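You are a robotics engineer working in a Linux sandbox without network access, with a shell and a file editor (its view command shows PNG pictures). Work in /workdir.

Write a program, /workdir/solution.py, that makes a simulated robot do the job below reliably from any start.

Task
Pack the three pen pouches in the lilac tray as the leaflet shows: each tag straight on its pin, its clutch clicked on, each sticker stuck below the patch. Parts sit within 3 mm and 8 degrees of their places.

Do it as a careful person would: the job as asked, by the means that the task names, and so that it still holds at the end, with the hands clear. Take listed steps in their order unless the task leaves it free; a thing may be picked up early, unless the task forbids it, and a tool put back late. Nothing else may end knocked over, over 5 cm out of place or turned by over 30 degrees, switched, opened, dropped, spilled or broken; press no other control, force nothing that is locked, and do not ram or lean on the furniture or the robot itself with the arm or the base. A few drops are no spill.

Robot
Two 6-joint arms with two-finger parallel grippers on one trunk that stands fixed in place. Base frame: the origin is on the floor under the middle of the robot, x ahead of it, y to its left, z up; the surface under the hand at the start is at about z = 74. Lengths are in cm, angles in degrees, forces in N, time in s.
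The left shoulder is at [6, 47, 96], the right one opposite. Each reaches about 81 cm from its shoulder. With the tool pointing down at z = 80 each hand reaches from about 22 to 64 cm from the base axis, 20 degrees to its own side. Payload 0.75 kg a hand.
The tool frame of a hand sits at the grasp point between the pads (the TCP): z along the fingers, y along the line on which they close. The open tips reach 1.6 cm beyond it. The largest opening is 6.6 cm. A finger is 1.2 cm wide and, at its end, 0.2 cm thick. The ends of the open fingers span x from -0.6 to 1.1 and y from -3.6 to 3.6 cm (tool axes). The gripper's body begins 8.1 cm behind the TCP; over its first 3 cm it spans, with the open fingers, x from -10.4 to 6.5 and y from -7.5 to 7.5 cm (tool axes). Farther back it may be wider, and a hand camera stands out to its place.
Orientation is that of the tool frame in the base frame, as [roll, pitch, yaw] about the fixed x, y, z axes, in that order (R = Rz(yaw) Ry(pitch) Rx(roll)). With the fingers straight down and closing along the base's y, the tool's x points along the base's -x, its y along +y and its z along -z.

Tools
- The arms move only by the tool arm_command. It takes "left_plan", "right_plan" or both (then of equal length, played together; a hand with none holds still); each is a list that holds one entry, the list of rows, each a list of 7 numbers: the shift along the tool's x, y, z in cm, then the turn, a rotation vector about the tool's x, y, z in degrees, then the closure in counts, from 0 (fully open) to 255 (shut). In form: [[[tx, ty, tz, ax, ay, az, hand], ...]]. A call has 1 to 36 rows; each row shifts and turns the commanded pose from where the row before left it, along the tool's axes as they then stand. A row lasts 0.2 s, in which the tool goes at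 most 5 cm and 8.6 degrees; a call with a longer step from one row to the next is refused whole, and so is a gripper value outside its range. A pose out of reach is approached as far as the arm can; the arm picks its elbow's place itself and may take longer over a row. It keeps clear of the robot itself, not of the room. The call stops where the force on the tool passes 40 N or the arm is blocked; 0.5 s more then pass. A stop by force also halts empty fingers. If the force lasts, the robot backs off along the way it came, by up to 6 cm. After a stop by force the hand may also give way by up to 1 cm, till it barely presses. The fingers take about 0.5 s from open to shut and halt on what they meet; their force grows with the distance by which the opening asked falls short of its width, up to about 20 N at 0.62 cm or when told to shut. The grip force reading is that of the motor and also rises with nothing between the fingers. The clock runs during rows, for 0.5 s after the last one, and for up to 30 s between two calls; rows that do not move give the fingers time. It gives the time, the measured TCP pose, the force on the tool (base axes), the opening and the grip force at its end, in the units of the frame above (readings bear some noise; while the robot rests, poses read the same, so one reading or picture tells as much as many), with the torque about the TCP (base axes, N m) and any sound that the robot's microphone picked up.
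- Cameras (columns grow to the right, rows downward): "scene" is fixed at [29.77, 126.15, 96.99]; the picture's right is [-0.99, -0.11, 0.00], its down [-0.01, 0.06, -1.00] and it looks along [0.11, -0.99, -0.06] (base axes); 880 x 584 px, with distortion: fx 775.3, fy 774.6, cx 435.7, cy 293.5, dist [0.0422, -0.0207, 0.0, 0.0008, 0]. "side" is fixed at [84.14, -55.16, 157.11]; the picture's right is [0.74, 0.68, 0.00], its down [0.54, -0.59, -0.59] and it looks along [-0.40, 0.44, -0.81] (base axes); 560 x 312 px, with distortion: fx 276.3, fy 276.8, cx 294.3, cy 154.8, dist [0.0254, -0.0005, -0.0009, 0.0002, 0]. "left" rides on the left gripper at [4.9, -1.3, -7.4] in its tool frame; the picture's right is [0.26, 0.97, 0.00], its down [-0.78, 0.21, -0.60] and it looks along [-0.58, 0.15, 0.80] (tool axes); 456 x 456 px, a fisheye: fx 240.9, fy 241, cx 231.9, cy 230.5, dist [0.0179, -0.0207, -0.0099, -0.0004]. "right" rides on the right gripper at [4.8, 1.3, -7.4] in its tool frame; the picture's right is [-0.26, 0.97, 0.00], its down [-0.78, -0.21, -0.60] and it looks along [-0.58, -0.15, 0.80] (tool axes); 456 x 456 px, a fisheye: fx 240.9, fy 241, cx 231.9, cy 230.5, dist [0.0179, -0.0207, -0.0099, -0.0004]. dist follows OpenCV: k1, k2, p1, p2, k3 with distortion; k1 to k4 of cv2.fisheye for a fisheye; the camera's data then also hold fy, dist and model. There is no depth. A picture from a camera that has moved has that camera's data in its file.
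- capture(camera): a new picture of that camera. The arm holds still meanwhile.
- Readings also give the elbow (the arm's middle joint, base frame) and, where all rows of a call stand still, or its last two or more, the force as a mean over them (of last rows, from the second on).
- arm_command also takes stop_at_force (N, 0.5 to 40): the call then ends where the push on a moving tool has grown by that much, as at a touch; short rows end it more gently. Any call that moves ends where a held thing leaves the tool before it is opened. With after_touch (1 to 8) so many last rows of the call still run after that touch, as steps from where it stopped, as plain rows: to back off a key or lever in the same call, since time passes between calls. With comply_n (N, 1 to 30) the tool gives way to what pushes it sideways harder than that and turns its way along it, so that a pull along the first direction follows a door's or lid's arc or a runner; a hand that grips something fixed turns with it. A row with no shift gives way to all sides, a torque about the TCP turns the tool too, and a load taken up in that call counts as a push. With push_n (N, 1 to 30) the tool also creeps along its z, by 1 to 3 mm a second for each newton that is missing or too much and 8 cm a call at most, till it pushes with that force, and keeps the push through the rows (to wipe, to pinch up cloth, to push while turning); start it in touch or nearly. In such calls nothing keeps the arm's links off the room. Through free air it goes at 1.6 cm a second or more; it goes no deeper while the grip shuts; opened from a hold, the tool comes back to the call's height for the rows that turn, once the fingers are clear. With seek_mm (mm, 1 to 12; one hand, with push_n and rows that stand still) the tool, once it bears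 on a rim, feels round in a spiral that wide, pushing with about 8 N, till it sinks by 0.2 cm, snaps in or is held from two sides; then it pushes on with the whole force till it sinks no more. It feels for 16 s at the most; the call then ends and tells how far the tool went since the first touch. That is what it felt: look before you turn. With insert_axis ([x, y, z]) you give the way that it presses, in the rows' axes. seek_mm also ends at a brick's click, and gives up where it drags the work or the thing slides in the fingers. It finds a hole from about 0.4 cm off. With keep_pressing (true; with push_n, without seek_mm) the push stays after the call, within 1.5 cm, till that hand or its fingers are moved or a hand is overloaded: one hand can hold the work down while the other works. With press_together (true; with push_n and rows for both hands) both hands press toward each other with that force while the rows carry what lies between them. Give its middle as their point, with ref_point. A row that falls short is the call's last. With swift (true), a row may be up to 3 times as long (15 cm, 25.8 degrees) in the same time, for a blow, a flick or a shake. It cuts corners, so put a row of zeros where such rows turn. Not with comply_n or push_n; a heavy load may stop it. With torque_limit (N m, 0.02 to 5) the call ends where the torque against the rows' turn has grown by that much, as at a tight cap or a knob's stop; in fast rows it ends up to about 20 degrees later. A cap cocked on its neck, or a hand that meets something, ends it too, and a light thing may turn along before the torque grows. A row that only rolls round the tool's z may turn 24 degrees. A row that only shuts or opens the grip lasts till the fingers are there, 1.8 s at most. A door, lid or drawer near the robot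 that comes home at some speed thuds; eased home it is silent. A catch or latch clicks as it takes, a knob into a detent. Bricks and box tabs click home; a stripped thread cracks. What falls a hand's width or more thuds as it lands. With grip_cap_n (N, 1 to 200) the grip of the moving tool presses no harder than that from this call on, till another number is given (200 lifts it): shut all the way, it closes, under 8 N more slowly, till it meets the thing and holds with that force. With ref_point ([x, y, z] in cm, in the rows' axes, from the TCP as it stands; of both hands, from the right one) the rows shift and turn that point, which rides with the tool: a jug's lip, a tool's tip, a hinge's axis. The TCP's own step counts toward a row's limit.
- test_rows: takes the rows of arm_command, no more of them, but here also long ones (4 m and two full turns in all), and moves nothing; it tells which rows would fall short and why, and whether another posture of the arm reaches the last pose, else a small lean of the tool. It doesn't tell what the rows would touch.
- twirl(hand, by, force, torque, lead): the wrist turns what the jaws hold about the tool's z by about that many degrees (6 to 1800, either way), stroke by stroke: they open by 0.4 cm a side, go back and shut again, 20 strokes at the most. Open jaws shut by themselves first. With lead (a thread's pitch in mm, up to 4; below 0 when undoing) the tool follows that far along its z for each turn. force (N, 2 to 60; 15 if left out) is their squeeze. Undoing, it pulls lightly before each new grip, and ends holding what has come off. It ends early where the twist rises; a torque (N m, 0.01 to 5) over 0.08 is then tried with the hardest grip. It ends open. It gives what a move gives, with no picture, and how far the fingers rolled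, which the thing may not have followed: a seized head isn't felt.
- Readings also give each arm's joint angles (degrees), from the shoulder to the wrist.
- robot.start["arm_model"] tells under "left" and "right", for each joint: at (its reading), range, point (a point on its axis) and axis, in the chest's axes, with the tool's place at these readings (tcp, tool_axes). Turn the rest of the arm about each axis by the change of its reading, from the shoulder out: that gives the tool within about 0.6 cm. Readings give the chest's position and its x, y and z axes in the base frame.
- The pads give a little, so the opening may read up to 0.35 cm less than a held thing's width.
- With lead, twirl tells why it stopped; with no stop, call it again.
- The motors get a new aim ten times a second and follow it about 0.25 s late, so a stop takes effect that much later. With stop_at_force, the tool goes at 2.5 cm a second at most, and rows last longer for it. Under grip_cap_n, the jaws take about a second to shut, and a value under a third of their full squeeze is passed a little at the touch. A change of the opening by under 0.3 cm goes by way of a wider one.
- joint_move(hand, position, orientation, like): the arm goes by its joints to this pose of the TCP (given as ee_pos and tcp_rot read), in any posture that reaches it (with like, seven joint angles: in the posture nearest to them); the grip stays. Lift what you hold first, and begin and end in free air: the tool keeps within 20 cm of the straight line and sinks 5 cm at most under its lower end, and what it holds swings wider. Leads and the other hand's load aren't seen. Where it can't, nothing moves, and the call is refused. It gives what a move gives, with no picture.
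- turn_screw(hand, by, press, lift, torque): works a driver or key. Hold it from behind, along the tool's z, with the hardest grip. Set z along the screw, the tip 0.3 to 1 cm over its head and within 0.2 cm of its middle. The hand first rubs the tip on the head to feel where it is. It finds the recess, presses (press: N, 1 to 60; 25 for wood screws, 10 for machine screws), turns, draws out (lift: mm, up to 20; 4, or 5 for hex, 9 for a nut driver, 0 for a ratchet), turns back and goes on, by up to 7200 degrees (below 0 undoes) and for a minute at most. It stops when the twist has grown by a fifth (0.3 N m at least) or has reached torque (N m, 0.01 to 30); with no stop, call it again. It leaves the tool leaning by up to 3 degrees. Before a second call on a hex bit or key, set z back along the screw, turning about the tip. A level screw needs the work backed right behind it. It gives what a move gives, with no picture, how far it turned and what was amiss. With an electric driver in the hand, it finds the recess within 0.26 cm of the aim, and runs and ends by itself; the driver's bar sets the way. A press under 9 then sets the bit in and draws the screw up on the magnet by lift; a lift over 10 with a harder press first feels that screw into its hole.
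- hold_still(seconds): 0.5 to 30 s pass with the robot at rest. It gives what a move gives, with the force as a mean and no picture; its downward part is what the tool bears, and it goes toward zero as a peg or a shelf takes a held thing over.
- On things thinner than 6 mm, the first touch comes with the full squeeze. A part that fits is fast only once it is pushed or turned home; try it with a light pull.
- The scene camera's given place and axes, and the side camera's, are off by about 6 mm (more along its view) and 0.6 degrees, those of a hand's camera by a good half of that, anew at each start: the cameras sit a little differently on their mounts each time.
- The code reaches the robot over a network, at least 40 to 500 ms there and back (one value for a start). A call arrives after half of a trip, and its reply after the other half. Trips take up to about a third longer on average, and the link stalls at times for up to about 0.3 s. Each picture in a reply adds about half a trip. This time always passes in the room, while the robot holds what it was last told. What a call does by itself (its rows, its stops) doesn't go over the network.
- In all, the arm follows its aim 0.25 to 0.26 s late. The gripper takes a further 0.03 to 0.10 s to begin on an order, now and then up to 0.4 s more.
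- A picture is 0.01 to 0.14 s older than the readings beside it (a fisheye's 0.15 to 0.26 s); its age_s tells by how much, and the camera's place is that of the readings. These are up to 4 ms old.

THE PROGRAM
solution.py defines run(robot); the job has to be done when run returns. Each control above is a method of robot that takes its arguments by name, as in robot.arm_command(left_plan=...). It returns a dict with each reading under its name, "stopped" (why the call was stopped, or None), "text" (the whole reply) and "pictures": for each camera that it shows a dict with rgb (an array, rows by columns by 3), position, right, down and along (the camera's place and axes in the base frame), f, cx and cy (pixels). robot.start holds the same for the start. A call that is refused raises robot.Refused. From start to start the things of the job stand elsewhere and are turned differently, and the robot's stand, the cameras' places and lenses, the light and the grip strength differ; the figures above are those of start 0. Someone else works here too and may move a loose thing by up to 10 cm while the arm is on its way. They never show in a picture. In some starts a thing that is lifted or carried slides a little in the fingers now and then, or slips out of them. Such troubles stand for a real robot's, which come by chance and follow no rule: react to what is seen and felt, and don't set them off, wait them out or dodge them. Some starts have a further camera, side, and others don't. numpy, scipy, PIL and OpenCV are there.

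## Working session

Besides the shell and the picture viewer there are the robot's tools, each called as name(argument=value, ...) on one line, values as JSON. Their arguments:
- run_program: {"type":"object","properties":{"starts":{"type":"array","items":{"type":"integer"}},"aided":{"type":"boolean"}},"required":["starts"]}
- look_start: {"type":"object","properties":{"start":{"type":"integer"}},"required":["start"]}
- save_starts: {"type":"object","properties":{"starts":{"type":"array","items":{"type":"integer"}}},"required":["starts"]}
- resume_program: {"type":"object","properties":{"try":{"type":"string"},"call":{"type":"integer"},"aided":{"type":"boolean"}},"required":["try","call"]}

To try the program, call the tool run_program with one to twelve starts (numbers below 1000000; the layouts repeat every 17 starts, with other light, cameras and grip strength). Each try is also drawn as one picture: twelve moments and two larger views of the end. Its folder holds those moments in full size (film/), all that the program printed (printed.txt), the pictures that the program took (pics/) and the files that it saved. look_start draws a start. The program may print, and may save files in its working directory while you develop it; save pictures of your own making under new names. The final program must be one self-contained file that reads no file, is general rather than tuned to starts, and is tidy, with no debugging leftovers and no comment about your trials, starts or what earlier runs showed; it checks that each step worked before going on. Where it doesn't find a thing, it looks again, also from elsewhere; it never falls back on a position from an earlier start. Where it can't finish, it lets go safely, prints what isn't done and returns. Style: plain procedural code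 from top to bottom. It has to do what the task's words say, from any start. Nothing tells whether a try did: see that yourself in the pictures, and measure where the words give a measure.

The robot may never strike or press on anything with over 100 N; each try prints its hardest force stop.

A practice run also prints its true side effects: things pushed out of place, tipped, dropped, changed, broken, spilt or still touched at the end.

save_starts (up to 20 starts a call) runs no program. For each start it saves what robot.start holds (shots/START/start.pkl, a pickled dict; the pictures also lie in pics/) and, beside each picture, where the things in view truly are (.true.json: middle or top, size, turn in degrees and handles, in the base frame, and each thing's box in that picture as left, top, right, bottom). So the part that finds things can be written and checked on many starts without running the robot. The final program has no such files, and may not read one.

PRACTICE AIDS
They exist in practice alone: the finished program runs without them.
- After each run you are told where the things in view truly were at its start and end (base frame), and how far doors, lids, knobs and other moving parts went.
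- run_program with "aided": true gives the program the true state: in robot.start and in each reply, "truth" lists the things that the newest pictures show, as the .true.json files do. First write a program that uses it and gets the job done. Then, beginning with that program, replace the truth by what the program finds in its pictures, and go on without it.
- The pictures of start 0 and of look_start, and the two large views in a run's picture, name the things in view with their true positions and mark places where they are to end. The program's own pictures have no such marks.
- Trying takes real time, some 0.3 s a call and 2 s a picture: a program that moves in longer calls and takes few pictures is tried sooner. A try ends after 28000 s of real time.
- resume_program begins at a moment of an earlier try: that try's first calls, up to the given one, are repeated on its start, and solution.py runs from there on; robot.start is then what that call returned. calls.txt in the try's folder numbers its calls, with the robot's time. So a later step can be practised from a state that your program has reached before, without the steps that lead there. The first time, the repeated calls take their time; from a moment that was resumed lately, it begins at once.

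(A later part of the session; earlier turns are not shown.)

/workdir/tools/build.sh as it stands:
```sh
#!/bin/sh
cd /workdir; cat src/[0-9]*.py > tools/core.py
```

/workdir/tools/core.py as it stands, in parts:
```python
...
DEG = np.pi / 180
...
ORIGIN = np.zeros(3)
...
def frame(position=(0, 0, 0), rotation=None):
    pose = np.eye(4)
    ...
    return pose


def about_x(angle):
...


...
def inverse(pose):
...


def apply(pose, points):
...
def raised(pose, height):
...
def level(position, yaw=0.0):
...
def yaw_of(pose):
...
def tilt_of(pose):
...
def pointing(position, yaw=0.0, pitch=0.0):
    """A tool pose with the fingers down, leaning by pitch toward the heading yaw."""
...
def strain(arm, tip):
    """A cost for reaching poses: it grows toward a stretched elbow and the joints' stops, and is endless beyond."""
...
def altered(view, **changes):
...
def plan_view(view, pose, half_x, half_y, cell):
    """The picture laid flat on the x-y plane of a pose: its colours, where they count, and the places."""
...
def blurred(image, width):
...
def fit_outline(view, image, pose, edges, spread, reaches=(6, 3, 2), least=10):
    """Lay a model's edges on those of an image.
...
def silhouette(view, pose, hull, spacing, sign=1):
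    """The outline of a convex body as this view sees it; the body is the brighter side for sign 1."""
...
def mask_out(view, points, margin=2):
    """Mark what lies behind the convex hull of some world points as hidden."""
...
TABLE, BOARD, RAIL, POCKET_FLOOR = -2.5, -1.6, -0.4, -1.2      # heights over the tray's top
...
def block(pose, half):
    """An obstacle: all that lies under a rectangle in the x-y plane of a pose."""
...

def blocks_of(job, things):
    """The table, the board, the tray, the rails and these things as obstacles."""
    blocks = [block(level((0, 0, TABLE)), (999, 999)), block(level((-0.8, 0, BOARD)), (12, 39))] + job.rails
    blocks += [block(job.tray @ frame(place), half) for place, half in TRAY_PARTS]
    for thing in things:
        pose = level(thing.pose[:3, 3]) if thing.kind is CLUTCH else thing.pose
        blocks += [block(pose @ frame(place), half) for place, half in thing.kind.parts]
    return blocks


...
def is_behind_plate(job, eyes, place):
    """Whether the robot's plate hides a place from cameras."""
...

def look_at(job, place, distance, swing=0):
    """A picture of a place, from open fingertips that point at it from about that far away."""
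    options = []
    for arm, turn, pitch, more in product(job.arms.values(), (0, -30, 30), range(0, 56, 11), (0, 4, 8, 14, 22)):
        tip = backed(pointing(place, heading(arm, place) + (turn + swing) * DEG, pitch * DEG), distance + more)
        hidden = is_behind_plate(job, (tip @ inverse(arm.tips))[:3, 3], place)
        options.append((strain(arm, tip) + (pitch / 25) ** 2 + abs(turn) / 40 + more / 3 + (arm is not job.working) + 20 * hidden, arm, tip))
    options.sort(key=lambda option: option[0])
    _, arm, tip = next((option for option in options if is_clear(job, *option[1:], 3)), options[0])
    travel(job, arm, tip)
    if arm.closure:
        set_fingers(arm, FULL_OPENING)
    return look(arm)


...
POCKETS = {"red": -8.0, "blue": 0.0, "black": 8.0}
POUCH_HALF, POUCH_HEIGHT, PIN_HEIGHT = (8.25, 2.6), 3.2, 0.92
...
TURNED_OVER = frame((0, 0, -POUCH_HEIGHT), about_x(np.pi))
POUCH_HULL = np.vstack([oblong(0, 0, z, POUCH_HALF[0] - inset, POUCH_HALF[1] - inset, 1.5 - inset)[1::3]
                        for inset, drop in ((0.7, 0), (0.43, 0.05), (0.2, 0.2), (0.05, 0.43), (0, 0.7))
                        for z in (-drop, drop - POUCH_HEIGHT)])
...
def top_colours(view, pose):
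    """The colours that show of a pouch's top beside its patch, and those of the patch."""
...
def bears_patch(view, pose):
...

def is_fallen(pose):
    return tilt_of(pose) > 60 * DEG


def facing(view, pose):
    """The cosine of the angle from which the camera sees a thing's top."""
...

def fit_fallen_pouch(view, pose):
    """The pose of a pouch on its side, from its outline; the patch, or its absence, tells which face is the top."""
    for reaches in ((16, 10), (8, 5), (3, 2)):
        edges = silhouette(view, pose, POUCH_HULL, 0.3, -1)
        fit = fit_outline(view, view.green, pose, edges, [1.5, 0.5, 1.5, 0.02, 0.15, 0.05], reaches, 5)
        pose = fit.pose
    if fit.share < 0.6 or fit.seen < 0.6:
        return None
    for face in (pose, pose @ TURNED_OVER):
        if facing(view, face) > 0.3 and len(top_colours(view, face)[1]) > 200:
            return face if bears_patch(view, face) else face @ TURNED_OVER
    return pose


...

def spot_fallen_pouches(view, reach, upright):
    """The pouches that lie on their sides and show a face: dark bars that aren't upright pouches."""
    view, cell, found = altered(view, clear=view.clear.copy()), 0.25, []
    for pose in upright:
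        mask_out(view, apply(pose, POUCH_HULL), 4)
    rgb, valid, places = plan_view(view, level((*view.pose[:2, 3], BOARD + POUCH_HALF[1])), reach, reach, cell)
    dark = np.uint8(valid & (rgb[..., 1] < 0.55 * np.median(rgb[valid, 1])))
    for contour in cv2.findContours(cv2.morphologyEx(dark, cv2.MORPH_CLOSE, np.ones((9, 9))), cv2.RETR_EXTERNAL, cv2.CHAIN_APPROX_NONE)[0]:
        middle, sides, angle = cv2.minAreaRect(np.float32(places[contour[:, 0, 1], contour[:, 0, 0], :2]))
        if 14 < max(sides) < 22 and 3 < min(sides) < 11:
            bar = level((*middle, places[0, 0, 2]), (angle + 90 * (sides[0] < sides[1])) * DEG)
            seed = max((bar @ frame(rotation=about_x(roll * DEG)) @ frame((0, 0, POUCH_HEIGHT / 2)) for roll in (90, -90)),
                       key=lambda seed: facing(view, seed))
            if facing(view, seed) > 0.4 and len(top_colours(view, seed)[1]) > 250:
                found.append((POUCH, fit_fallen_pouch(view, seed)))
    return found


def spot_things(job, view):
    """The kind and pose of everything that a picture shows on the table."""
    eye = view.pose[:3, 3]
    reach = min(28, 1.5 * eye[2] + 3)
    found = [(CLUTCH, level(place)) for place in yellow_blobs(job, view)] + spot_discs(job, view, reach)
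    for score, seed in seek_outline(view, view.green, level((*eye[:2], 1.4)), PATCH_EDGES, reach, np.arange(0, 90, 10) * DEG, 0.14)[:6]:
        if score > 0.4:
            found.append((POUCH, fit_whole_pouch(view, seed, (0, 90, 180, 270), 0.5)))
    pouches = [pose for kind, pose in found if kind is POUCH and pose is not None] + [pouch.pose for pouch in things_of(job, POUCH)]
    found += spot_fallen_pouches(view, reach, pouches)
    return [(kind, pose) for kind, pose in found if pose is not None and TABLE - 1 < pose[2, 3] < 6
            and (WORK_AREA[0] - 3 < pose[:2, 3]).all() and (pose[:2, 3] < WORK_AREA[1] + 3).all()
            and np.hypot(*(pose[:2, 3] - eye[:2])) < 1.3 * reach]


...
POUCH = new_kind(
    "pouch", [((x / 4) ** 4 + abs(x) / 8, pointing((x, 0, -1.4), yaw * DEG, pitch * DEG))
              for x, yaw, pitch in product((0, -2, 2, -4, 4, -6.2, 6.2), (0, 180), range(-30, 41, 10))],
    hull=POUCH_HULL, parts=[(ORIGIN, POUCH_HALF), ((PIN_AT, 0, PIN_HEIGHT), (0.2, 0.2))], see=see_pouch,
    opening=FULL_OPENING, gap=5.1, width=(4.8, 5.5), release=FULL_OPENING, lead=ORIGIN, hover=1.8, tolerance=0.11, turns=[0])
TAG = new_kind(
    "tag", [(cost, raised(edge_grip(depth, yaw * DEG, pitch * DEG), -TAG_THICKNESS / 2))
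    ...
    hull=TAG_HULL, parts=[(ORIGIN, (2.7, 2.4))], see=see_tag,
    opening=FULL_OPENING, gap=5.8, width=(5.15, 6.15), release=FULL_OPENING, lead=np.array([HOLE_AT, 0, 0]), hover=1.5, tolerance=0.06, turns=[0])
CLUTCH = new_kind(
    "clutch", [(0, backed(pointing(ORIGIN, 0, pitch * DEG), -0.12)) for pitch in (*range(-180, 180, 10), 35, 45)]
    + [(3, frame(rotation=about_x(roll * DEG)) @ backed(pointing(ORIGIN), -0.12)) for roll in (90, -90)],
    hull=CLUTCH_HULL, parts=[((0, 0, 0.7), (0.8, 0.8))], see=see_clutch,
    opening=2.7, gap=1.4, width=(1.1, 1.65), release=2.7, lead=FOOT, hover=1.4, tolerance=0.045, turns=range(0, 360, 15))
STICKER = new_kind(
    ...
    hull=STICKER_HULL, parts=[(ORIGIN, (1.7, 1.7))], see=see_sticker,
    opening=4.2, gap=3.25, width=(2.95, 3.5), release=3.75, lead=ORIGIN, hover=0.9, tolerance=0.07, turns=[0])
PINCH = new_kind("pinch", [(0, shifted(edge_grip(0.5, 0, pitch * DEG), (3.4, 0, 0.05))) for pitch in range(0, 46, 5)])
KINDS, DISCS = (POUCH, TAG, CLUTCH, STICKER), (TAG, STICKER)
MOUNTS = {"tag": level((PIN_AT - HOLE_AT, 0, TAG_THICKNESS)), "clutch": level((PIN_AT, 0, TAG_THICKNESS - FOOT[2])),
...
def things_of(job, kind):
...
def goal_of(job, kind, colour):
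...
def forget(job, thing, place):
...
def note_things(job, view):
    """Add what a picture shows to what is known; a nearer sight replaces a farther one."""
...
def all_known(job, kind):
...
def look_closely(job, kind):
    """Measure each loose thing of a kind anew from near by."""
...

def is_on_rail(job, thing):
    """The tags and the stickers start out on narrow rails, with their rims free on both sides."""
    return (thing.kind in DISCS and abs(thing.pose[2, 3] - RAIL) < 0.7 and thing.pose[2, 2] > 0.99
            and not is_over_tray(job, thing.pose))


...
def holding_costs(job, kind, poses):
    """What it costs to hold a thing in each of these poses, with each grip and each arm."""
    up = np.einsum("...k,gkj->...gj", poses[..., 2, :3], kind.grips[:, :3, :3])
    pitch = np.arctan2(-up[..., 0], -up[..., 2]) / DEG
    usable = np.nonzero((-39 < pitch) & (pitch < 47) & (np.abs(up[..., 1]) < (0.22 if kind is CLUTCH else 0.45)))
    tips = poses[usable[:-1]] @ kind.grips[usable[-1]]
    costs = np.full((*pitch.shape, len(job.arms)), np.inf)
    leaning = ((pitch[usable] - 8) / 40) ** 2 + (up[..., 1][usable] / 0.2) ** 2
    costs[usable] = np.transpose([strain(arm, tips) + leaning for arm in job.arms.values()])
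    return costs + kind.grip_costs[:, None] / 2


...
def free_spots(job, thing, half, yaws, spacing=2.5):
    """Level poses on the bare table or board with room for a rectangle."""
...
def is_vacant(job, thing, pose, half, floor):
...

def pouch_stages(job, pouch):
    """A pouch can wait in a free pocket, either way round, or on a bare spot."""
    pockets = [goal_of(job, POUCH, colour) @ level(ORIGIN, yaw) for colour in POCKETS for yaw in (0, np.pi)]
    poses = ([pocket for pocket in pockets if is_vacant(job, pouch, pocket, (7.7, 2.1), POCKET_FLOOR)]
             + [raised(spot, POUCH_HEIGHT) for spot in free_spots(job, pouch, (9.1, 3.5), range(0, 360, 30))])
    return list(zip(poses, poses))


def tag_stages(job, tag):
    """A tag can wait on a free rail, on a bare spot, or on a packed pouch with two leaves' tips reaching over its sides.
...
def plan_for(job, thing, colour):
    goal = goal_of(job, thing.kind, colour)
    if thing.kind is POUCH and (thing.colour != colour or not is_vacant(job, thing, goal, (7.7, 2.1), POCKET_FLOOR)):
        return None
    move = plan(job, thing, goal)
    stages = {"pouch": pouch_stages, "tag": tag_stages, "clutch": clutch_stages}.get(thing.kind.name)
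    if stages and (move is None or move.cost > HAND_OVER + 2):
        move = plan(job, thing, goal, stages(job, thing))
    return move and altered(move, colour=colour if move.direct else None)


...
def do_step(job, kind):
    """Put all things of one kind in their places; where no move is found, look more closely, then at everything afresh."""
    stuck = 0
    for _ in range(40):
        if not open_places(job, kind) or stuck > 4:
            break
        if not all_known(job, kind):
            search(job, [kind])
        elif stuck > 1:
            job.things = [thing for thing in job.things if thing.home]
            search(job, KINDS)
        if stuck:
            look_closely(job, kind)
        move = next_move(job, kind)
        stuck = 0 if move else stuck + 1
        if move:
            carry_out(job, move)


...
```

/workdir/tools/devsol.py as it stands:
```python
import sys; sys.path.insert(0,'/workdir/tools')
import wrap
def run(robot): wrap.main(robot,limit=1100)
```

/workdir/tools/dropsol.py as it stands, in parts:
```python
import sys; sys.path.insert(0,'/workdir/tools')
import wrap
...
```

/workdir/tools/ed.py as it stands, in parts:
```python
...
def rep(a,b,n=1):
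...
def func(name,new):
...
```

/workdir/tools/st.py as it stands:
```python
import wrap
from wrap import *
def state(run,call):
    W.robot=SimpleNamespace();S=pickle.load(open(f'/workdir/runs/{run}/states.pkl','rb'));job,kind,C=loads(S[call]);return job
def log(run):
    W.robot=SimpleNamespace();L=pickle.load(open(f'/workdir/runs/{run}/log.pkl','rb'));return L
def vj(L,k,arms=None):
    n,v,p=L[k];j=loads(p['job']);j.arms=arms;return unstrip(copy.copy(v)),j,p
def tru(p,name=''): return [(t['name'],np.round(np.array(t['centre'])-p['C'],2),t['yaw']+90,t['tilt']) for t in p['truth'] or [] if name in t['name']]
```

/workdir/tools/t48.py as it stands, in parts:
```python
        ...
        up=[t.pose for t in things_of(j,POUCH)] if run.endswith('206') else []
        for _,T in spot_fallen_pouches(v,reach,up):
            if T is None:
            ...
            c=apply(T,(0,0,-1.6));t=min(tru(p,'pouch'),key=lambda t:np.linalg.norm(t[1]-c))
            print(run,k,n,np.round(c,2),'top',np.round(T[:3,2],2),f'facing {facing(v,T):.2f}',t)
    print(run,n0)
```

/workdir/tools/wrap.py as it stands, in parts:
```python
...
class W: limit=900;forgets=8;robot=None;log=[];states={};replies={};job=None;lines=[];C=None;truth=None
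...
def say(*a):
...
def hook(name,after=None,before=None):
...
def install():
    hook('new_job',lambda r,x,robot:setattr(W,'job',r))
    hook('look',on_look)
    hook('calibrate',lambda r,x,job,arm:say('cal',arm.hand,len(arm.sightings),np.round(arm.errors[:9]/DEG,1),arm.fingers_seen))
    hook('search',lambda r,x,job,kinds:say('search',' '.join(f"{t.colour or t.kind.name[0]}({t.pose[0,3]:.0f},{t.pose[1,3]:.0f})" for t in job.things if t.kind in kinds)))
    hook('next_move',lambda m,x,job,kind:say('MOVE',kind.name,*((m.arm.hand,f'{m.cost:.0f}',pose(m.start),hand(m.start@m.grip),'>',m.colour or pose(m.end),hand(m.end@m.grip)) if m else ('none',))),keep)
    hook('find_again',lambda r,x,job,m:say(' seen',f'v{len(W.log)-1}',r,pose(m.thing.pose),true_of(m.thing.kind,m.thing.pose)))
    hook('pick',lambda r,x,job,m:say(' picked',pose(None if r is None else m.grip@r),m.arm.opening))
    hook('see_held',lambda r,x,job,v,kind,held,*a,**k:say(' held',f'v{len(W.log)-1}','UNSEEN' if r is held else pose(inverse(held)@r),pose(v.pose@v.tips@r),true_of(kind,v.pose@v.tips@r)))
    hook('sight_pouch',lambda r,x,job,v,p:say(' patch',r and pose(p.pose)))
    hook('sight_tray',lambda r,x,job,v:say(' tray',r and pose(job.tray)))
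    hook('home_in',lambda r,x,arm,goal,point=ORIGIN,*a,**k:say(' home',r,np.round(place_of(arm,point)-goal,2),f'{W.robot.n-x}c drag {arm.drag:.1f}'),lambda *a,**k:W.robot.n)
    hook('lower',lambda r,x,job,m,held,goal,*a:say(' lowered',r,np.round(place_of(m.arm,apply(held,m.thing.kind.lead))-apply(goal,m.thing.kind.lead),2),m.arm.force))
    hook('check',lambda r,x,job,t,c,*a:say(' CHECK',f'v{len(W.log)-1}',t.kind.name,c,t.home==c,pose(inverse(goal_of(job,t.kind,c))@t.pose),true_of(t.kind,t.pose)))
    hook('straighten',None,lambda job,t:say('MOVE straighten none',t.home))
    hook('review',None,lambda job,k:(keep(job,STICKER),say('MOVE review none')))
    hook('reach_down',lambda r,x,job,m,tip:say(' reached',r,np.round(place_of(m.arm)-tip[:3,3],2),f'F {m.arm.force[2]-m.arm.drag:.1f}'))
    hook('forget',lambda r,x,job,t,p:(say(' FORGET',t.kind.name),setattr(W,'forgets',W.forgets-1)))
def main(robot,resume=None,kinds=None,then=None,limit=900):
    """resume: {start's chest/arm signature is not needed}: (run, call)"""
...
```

View /workdir/v/a.png

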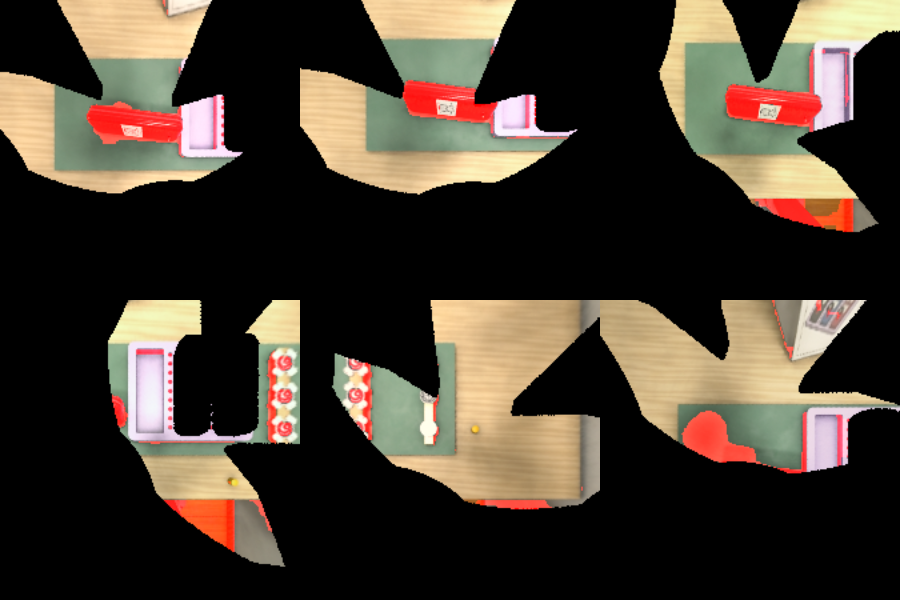

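```bash
cd /workdir; cat > /tmp/e3.py <<'EOF'
import sys; sys.path.insert(0,'/workdir/tools')
from ed import *
func('is_fallen','''def is_fallen(pose):
    return tilt_of(pose) > 50 * DEG
''')
func('facing','''def facing(pose, eye):
    """The cosine of the angle from which an eye sees a thing's top."""
    eye = apply(inverse(pose), eye)
    return eye[2] / np.linalg.norm(eye)
''')
func('fit_fallen_pouch','''def fit_fallen_pouch(view, pose):
    """The pose of a pouch on its side, from its outline, which doesn't tell its top from its bottom."""
    middle = frame((0, 0, POUCH_HEIGHT / 2))
    pose, hull = pose @ inverse(middle), apply(middle, POUCH_HULL)
    for reaches, roll in (((16, 10), 0.01), ((8, 5), 0.03), ((4, 3), 0.06), ((3, 2), 0.06)):
        fit = fit_outline(view, view.green, pose, silhouette(view, pose, hull, 0.3, -1), [1.5, 0.3, 1.5, roll, 0.15, 0.03], reaches, 5)
        pose = fit.pose
    return pose @ middle if fit.share > 0.6 and fit.seen > 0.6 and abs(pose[2, 2]) < 0.6 and pose[2, 3] > TABLE + 2 else None
''')
func('spot_fallen_pouches','''def spot_fallen_pouches(view, reach, upright):
    """The pouches that lie on their sides: dark bars that aren't upright pouches."""
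    view, found = altered(view, clear=view.clear.copy()), []
    for pose in upright:
        mask_out(view, apply(pose, POUCH_HULL), 4)
    rgb, valid, places = plan_view(view, level((*view.pose[:2, 3], BOARD + POUCH_HALF[1])), reach, reach, 0.25)
    for limit in (0.4, 0.55):
        dark = np.uint8(valid & (blurred(rgb[..., 1], 1) < limit * np.median(view.rgb[view.clear > 0, 1])))
        for contour in cv2.findContours(cv2.morphologyEx(dark, cv2.MORPH_OPEN, np.ones((4, 4))), cv2.RETR_EXTERNAL, cv2.CHAIN_APPROX_NONE)[0]:
            middle, sides, angle = cv2.minAreaRect(np.float32(places[contour[:, 0, 1], contour[:, 0, 0], :2]))
            if 14 < max(sides) < 22 and 3 < min(sides) < 11:
                bar = level((*middle, places[0, 0, 2]), (angle + 90 * (sides[0] < sides[1])) * DEG)
                found.append((POUCH, fit_fallen_pouch(view, bar @ frame((0, -POUCH_HEIGHT / 2, 0), about_x(np.pi / 2)))))
    return found
''')
rep('''    pouches = [pose for kind, pose in found if kind is POUCH and pose is not None] + [pouch.pose for pouch in things_of(job, POUCH)]
    found += spot_fallen_pouches(view, reach, pouches)
''','''    if job.searches > 1 and not all_known(job, POUCH):
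        upright = [pose for kind, pose in found if kind is POUCH and pose is not None]
        found += spot_fallen_pouches(view, reach, upright + [pouch.pose for pouch in things_of(job, POUCH)])
''')
rep('''def look_at(job, place, distance, swing=0):
    """A picture of a place, from open fingertips that point at it from about that far away."""''','''def look_at(job, place, distance, swing=0, face=None):
    """A picture of a place, from open fingertips that point at it from about that far away, and if given from before an upright face."""''')
rep('''        hidden = is_behind_plate(job, (tip @ inverse(arm.tips))[:3, 3], place)
        options.append((strain(arm, tip) + (pitch / 25) ** 2 + abs(turn) / 40 + more / 3 + (arm is not job.working) + 20 * hidden, arm, tip))
''','''        eye = (tip @ inverse(arm.tips))[:3, 3]
        hidden = is_behind_plate(job, eye, place) + (0 if face is None else max(0, 0.75 - abs(facing(face, eye))))
        options.append((strain(arm, tip) + (pitch / 25) ** 2 + abs(turn) / 40 + more / 3 + (arm is not job.working) + 20 * hidden, arm, tip))
''')
rep('''def is_on_rail(''','''def look_at_side(job, pouch):
    """Find out which face of a fallen pouch is its top: the one in view bears the patch or it doesn't."""
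    for swing in (0, 30, -30):
        view = look_at(job, pouch.pose[:3, 3], 7, swing, pouch.pose)
        pose = fit_fallen_pouch(view, pouch.pose)
        for face in () if pose is None else (pose, pose @ TURNED_OVER):
            if facing(face, view.pose[:3, 3]) > 0.5 and len(top_colours(view, face)[1]) > 200:
                pouch.pose = face if bears_patch(view, face) else face @ TURNED_OVER
                return
    forget(job, pouch, pouch.pose[:3, 3])


def is_on_rail(''')
rep('''        if stuck:
            look_closely(job, kind)
''','''        if stuck:
            look_closely(job, kind)
        for pouch in things_of(job, POUCH):
            if kind is POUCH and is_fallen(pouch.pose):
                look_at_side(job, pouch)
''')
rep('''range(-30, 41, 10))],
    hull=POUCH_HULL''','''range(-30, 41, 10))]
    + [(abs(x) / 4, frame((0, side, -POUCH_HEIGHT / 2), about_x(-side * 90 * DEG)) @ pointing((x, 0, 0), yaw * DEG, pitch * DEG))
       for side, x, yaw, pitch in product((1, -1), (0, -3, 3), (0, 180), range(-30, 41, 10))],       # for one that lies on its side
    hull=POUCH_HULL''')
rep("gap=5.1, width=(4.8, 5.5)","gap=5.1, width=(2.8, 5.5)")
rep("(np.abs(up[..., 1]) < (0.22 if kind is CLUTCH else 0.45))","(np.abs(up[..., 1]) < kind.roll)")
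rep("tolerance=0.11, turns=[0])","tolerance=0.11, turns=[0], roll=0.72)")
rep("tolerance=0.06, turns=[0])","tolerance=0.06, turns=[0], roll=0.45)")
rep("turns=range(0, 360, 15))","turns=range(0, 360, 15), roll=0.22)")
rep("tolerance=0.07, turns=[0])","tolerance=0.07, turns=[0], roll=0.45)")
rep("for pitch in range(0, 46, 5)])\nKINDS","for pitch in range(0, 46, 5)], roll=0.45)\nKINDS")
func('pouch_stages','''def pouch_stages(job, pouch):
    """A pouch can wait in a free pocket, either way round, or on a bare spot.  One that has fallen over is let go there half righted."""
    bare = [raised(spot, POUCH_HEIGHT) for spot in free_spots(job, pouch, (9.1, 3.5), range(0, 360, 30))]
    if is_fallen(pouch.pose):
        return [(rest @ frame((0, -side * 1.2, -2.3), about_x(side * 45 * DEG)) @ frame((0, side * 1.9, 2.5)), rest)
                for rest, side in product(bare, (1, -1))]
    pockets = [goal_of(job, POUCH, colour) @ level(ORIGIN, yaw) for colour in POCKETS for yaw in (0, np.pi)]
    return [(pose, pose) for pose in [pocket for pocket in pockets if is_vacant(job, pouch, pocket, (7.7, 2.1), POCKET_FLOOR)] + bare]
''')
rep("(thing.colour != colour or not","(thing.colour not in (colour, None) or not")
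rep('''        pose = level(thing.pose[:3, 3]) if thing.kind is CLUTCH else thing.pose
        blocks += [block(pose @ frame(place), half) for place, half in thing.kind.parts]
''','''        pose = level(thing.pose[:3, 3]) if thing.kind is CLUTCH else thing.pose
        blocks += [block_round(thing)] if tilt_of(pose) > 44 * DEG else [block(pose @ frame(place), half) for place, half in thing.kind.parts]
''')
rep('''def blocks_of(''','''def block_round(thing):
    upright = level(ORIGIN, yaw_of(thing.pose))
    points = apply(inverse(upright) @ thing.pose, thing.kind.hull)
    half, high = np.ptp(points, axis=0)[:2] / 2, points.max(axis=0)
    return block(upright @ frame(high - (*half, 0)), half)


def blocks_of(''')
EOF
python /tmp/e3.py; sh tools/build.sh; cd tools; sed -i 's/facing(v,T)/facing(T,v.pose[:3,3])/' t48.py; python t48.py 053_start206 053_start204 053_start207 053_start208 051_start113
```

```text
053_start206 17 search [10.49 25.42  1.12] top [ 0.14 -0.93 -0.35] facing -0.42 ('blue pen pouch', array([11.6, 25.4,  0.4]), 12.0, 7)
053_start206 17 None
053_start206 34 None
053_start206 35 search [-3.75 21.03  1.04] top [ 0.94 -0.12 -0.32] facing -0.57 ('black pen pouch', array([-4.1, 21.1,  1.3]), 263.0, 68)
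053_start206 35 search [-3.75 21.03  1.04] top [ 0.94 -0.12 -0.32] facing -0.57 ('black pen pouch', array([-4.1, 21.1,  1.3]), 263.0, 68)
053_start206 40 search [-3.61 19.41  0.9 ] top [ 0.95 -0.32 -0.07] facing -0.33 ('black pen pouch', array([-4.1, 21.1,  1.3]), 263.0, 68)
053_start206 40 search [-3.69 19.4   1.04] top [ 0.95 -0.31 -0.03] facing -0.32 ('black pen pouch', array([-4.1, 21.1,  1.3]), 263.0, 68)
053_start206 46 search [-3.78 20.97  1.11] top [ 0.94 -0.11 -0.32] facing -0.55 ('black pen pouch', array([-4.1, 21.1,  1.3]), 263.0, 68)
053_start206 46 search [-3.78 20.97  1.11] top [ 0.94 -0.11 -0.32] facing -0.55 ('black pen pouch', array([-4.1, 21.1,  1.3]), 263.0, 68)
053_start206 47 search [-3.72 20.99  0.97] top [ 0.94 -0.12 -0.32] facing -0.72 ('black pen pouch', array([-4.1, 21.1,  1.3]), 263.0, 68)
053_start206 48 None
053_start206 57 search [-3.74 21.02  1.02] top [ 0.94 -0.11 -0.32] facing -0.58 ('black pen pouch', array([-4.1, 21.1,  1.3]), 263.0, 68)
053_start206 57 search [-3.74 21.02  1.01] top [ 0.94 -0.11 -0.32] facing -0.58 ('black pen pouch', array([-4.1, 21.1,  1.3]), 263.0, 68)
053_start206 58 search [-4.28 20.67  2.04] top [ 0.98 -0.11 -0.15] facing -0.59 ('black pen pouch', array([-4.1, 21.1,  1.3]), 263.0, 68)
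053_start206 61 search [-4.56 22.7   1.38] top [ 0.96 -0.1  -0.27] facing -0.58 ('black pen pouch', array([-4.1, 21.1,  1.3]), 263.0, 68)
053_start206 61 search [-4.54 22.65  1.31] top [ 0.96 -0.1  -0.27] facing -0.58 ('black pen pouch', array([-4.1, 21.1,  1.3]), 263.0, 68)
053_start206 68 search [-3.76 21.06  1.12] top [ 0.94 -0.12 -0.31] facing -0.56 ('black pen pouch', array([-4.1, 21.1,  1.3]), 263.0, 68)
053_start206 68 search [-3.76 21.06  1.12] top [ 0.94 -0.12 -0.31] facing -0.56 ('black pen pouch', array([-4.1, 21.1,  1.3]), 263.0, 68)
053_start206 69 search [-3.66 21.02  0.91] top [ 0.94 -0.11 -0.32] facing -0.74 ('black pen pouch', array([-4.1, 21.1,  1.3]), 263.0, 68)
053_start206 73 None
053_start206 73 search [-3.84 19.25  1.22] top [ 0.95 -0.32 -0.05] facing -0.31 ('black pen pouch', array([-4.1, 21.1,  1.3]), 263.0, 68)
053_start206 79 search [-3.76 20.97  1.09] top [ 0.94 -0.11 -0.32] facing -0.57 ('black pen pouch', array([-4.1, 21.1,  1.3]), 263.0, 68)
053_start206 79 search [-3.76 20.97  1.09] top [ 0.94 -0.11 -0.32] facing -0.57 ('black pen pouch', array([-4.1, 21.1,  1.3]), 263.0, 68)
053_start206 80 search [-3.7  20.99  0.98] top [ 0.94 -0.12 -0.33] facing -0.71 ('black pen pouch', array([-4.1, 21.1,  1.3]), 263.0, 68)
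053_start206 75
053_start204 37 find_again [-1.03 33.72  0.46] top [ 0.15 -0.97  0.2 ] facing 0.46 ('black pen pouch', array([-0.9, 34.3,  0.5]), 8.0, 0)
053_start204 37 find_again [-1.05 33.61  0.65] top [ 0.13 -0.98  0.17] facing 0.44 ('black pen pouch', array([-0.9, 34.3,  0.5]), 8.0, 0)
053_start204 24
053_start207 18 search [-7.99 37.43  0.54] top [ 0.33 -0.89  0.3 ] facing 0.64 ('red pen pouch', array([-8.3, 37.9,  0.5]), 191.0, 0)
053_start207 45 find_again [-1.38 -8.45  1.4 ] top [0.08 0.99 0.1 ] facing -0.76 ('red pen pouch', array([ 0. , -8.1,  0.9]), 0.0, 0)
053_start207 30
053_start208 21 search [ 3.62 36.64  1.72] top [ 0.09 -0.99  0.06] facing 0.40 ('red pen pouch', array([ 4.7, 38. ,  0.5]), 186.0, 0)
053_start208 21 search [ 3.65 36.67  1.67] top [ 0.09 -0.99  0.06] facing 0.41 ('red pen pouch', array([ 4.7, 38. ,  0.5]), 186.0, 0)
053_start208 21 search [-4.52 29.69 -0.02] top [ 0.    1.   -0.01] facing -0.34 ('black pen pouch', array([-3.8, 29.2,  0.5]), 180.0, 0)
053_start208 25 search [-4.09 16.19  2.53] top [ 0.03  1.   -0.03] facing -0.54 ('blue pen pouch', array([-0.8, 18. ,  0.5]), -1.0, 0)
053_start208 27
051_start113 29 search [-1.4  25.47  0.73] top [ 0.05 -1.   -0.02] facing 0.58 ('black pen pouch', array([-1.2, 26.5,  0.5]), 2.0, 0)
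051_start113 29 search [-1.42 25.45  0.74] top [-0.05  1.    0.03] facing -0.65 ('black pen pouch', array([-1.2, 26.5,  0.5]), 2.0, 0)
051_start113 29 search [-1.8  16.16  2.81] top [ 0.03 -1.   -0.02] facing 0.33 ('blue pen pouch', array([-0.8, 18. ,  0.5]), -1.0, 0)
051_start113 40 search [-1.49 21.69  0.87] top [-0.03 -0.93 -0.36] facing -0.68 ('black pen pouch', array([-1.8, 20.3,  0.5]), 13.0, 0)
051_start113 40 search [-1.49 21.69  0.88] top [-0.03 -0.93 -0.36] facing -0.68 ('black pen pouch', array([-1.8, 20.3,  0.5]), 13.0, 0)
051_start113 46 search [0.03 8.04 0.17] top [ 0.03 -1.    0.02] facing 0.51 ('black pen pouch', array([0.2, 7.8, 0.9]), 0.0, 0)
051_start113 60
```

```bash
cd /workdir; cat > /tmp/e4.py <<'EOF'
import sys; sys.path.insert(0,'/workdir/tools')
from ed import *
rep('''        view = look_at(job, pouch.pose[:3, 3], 7, swing, pouch.pose)
''','''        view, pouch.distance = look_at(job, pouch.pose[:3, 3], 7, swing, pouch.pose), np.inf
        note_things(job, view)
        if not is_fallen(pouch.pose):
            return
''')
EOF
python /tmp/e4.py; sh tools/build.sh; cat >> tools/wrap.py <<'EOF'
EOF
python - <<'EOF'
s=open('/workdir/tools/wrap.py').read()
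if 'look_at_side' not in s:
    s=s.replace("    hook('straighten'","    hook('look_at_side',lambda r,x,job,t:say(' side',f'v{len(W.log)-1}',pose(t.pose),np.round(t.pose[:3,2],2),any(t is e for e in job.things)))\n    hook('straighten'")
    open('/workdir/tools/wrap.py','w').write(s)
EOF
cat > solution.py <<'EOF'
import sys; sys.path.insert(0,'/workdir/tools')
import wrap
def run(robot): wrap.main(robot,resume=('053_start206',173),kinds=[wrap.POUCH],limit=330)
EOF
```

```text
(no output)
```

resume_program(try="053_start206", call=173, aided=true)

```text
start 206: the program ran to its end; ended at 570 s after 54 calls; force stops 0; side effects: none; picture: runs/054_start206/film.png
truly, at the start (base frame, cm): black pen pouch middle [42.0, 28.5, 77.0], turned 94.0 degrees; small hang tag middle [45.9, -16.5, 76.2], turned -87.0 degrees; domed sticker middle [45.9, -31.1, 76.3], turned -90.0 degrees; blue pen pouch middle [64.9, 27.9, 76.9], turned -78.0 degrees; small hang tag middle [52.5, -16.5, 76.2], turned -94.0 degrees; domed sticker middle [52.5, -31.1, 76.3], turned -90.0 degrees; red pen pouch middle [51.1, 45.1, 76.1], turned -84.0 degrees; small hang tag middle [59.1, -16.5, 76.2], turned -88.0 degrees; domed sticker middle [59.1, -31.1, 76.3], turned -90.0 degrees; pin clutch middle [46.0, -40.8, 74.6], turned 0.0 degrees; pin clutch middle [34.7, -7.5, 74.6], turned 30.0 degrees; pin clutch middle [62.8, -22.6, 75.5], turned -77.0 degrees; green work board middle [52.5, 2.5, 75.0], turned -90.0 degrees; lilac packing tray middle [53.3, 2.5, 75.7], turned -90.0 degrees
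truly, at the end (base frame, cm): black pen pouch middle [53.1, 10.3, 77.4], turned -90.0 degrees; small hang tag middle [45.9, -16.5, 76.2], turned -87.0 degrees; domed sticker middle [45.9, -31.1, 76.3], turned -90.0 degrees; blue pen pouch middle [53.2, 2.5, 77.4], turned -90.0 degrees; small hang tag middle [52.5, -16.5, 76.2], turned -94.0 degrees; domed sticker middle [52.5, -31.1, 76.3], turned -90.0 degrees; red pen pouch middle [53.3, -5.6, 77.4], turned -89.0 degrees; small hang tag middle [59.1, -16.5, 76.2], turned -88.0 degrees; domed sticker middle [59.1, -31.1, 76.3], turned -90.0 degrees; pin clutch middle [46.0, -40.8, 74.6], turned 0.0 degrees; pin clutch middle [34.7, -7.5, 74.6], turned 30.0 degrees; pin clutch middle [62.8, -22.6, 75.5], turned -77.0 degrees; lilac packing tray middle [53.3, 2.5, 75.7], turned -90.0 degrees; green work board middle [52.5, 2.5, 75.0], turned -90.0 degrees; blue work board middle [63.0, 2.5, 53.1], turned -90.0 degrees; tagging leaflet middle [88.9, -0.7, 87.3], turned -75.0 degrees
calls 227 views 8 real 96 cpu 8 home 3
```

```bash
cd /workdir; cut -c1-170 runs/054_start206/trace.txt; python tools/lg.py 054_start206 0:8
```

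```text
176 search red(0,-8) blue(-0,-0) p(-2,21)
178  side v1 (-5.18,21.19,1.52 y83 t70) [-0.94  0.11  0.34] True
178 MOVE pouch left 21 (-5.18,21.19,1.52 y83 t70) y83p1 > (0.11,23.91,2.41 y-30 t45) y-30p0
180  seen v2 True (-5.39,21.17,1.48 y83 t67) T(-4.1,21.1,1.3 y-97 t68)
184  home True [-0.04 -0.06 -0.04] 3c drag 3.4
186  reached True [-0.06 -0.06  0.08] F -0.7
188  picked (0.09,-0.19,0.00 y0 t0) 3.24
190  held v3 UNSEEN (2.14,21.69,8.39 y-30 t45) T(1.7,20.8,7.6 y150 t51)
193  home True [-0.03 -0.04  0.21] 2c drag 3.1
199  lowered True [ 0.   -0.24  0.08] [-5.3   5.54  3.26]
201 MOVE pouch left 0 (-0.70,22.50,1.60 y-30 t0) y-30p10 > black y-0p10
203  seen v4 False (-1.66,20.60,1.62 y150 t0) T(-1.6,20.6,0.5 y150 t0)
203  picked None 6.61
203 MOVE pouch left 1 (-1.66,20.60,1.62 y150 t0) y-30p-10 > black y180p-10
205  seen v5 True (-1.61,20.58,1.62 y150 t0) T(-1.6,20.6,0.5 y150 t0)
208  home True [-0.05  0.05  0.12] 2c drag 3.4
210  reached True [-0.02  0.02  0.08] F -0.2
212  picked (-0.15,0.00,0.08 y0 t0) 5.13
214  held v6 (0.02,-0.01,-0.45 y0 t0) (-4.11,4.30,5.95 y0 t0) T(-4.0,4.4,4.8 y0 t0)
214  tray (-0.11,-0.07,-0.01 y-0 t0)
217  home True [-0.03 -0.01  0.22] 2c drag 2.8
223  lowered True [ 0.01 -0.02  0.05] [-3.6  3.7  3.7]
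227  tray (-0.13,-0.06,-0.00 y0 t0)
227  CHECK v7 pouch black True (-0.14,-0.13,0.06 y-0 t0) T(-0.2,7.8,0.9 y0 t0)
```

View /workdir/v/a.png

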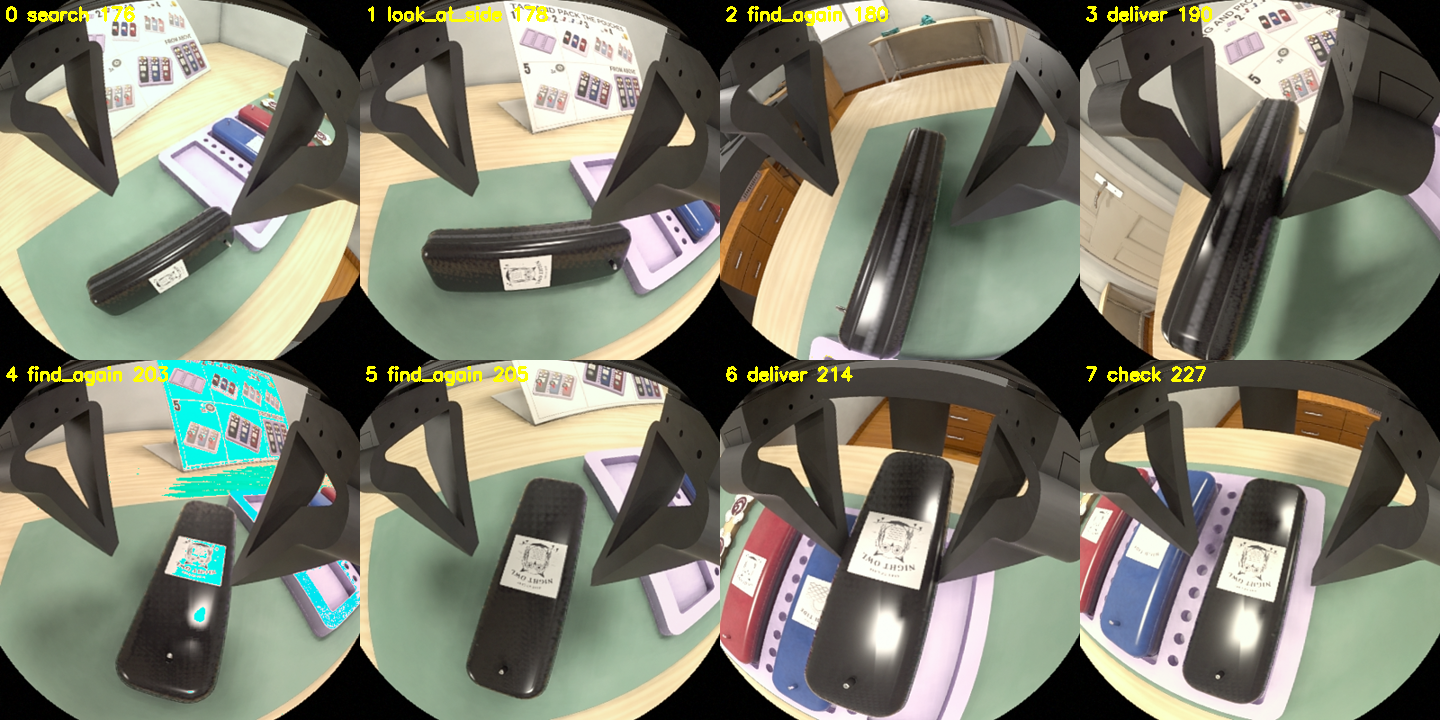

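```bash
cd /workdir; cp tools/devsol.py solution.py; cat tools/brief.py
```

```text
"""One line for each move of a run."""
import sys,re
for run in sys.argv[1:]:
    print('==',run);cur=''
    for l in open(f'/workdir/runs/{run}/trace.txt'):
        w=l.split()
        if len(w)<2: continue
        if w[1]=='MOVE':
            print(cur);cur=f"{w[0]} {w[2]} "+(w[3][0]+' '+re.sub(r'\.\d+','',w[5])+') '+w[8]+'>'+(w[10] if w[10][0]!='(' else 'stage')+' '+w[-1] if w[3]!='none' else 'none' if w[2] not in('review','straighten') else '')
        elif w[1]=='seen' and w[3]=='False': cur+=' SEEN-NO'
        elif w[1]=='picked' and w[2]=='None': cur+=' PICK-NO '+w[3]
        elif w[1]=='held':
            if w[3]=='UNSEEN': cur+=' unseen'
            else:
                x=[float(a) for a in re.findall(r'-?\d+\.?\d*',' '.join(w[3:6]))]
                if max(map(abs,x[:3]))>0.3 or abs(x[3])>3 or x[4]>3: cur+=f' shift({x[0]:.1f},{x[1]:.1f},{x[2]:.1f} y{x[3]:.0f} t{x[4]:.0f})'
        elif w[1] in('patch','tray') and w[2]=='False': cur+=f' no-{w[1]}'
        elif w[1]=='home' and w[2]=='False': cur+=' home-no'
        elif w[1]=='lowered' and w[2]=='False': cur+=' x'
        elif w[1]=='CHECK': cur+=' '+('ok' if w[5]=='True' else 'BAD')+' '.join(w[6:9]).replace('0.','.')
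        elif w[1]=='!!': cur+=' !'+('left-tool' if 'left the tool' in l else 'FORCE' if 'force' in l else 'BLOCKED' if 'blocked' in l else '')+''.join(s for s in('snap','thud','pop') if s in l)+'@'+w[0]
        elif w[1]=='FORGET': cur+=' FORGET'
        elif w[1]=='search': cur+=f' [search {w[0]}: {len(w)-2}]'
        elif w[1] in('ABORT','Traceback','NOTE'): cur+=' '+' '.join(w[1:])[:80]
    print(cur)
```

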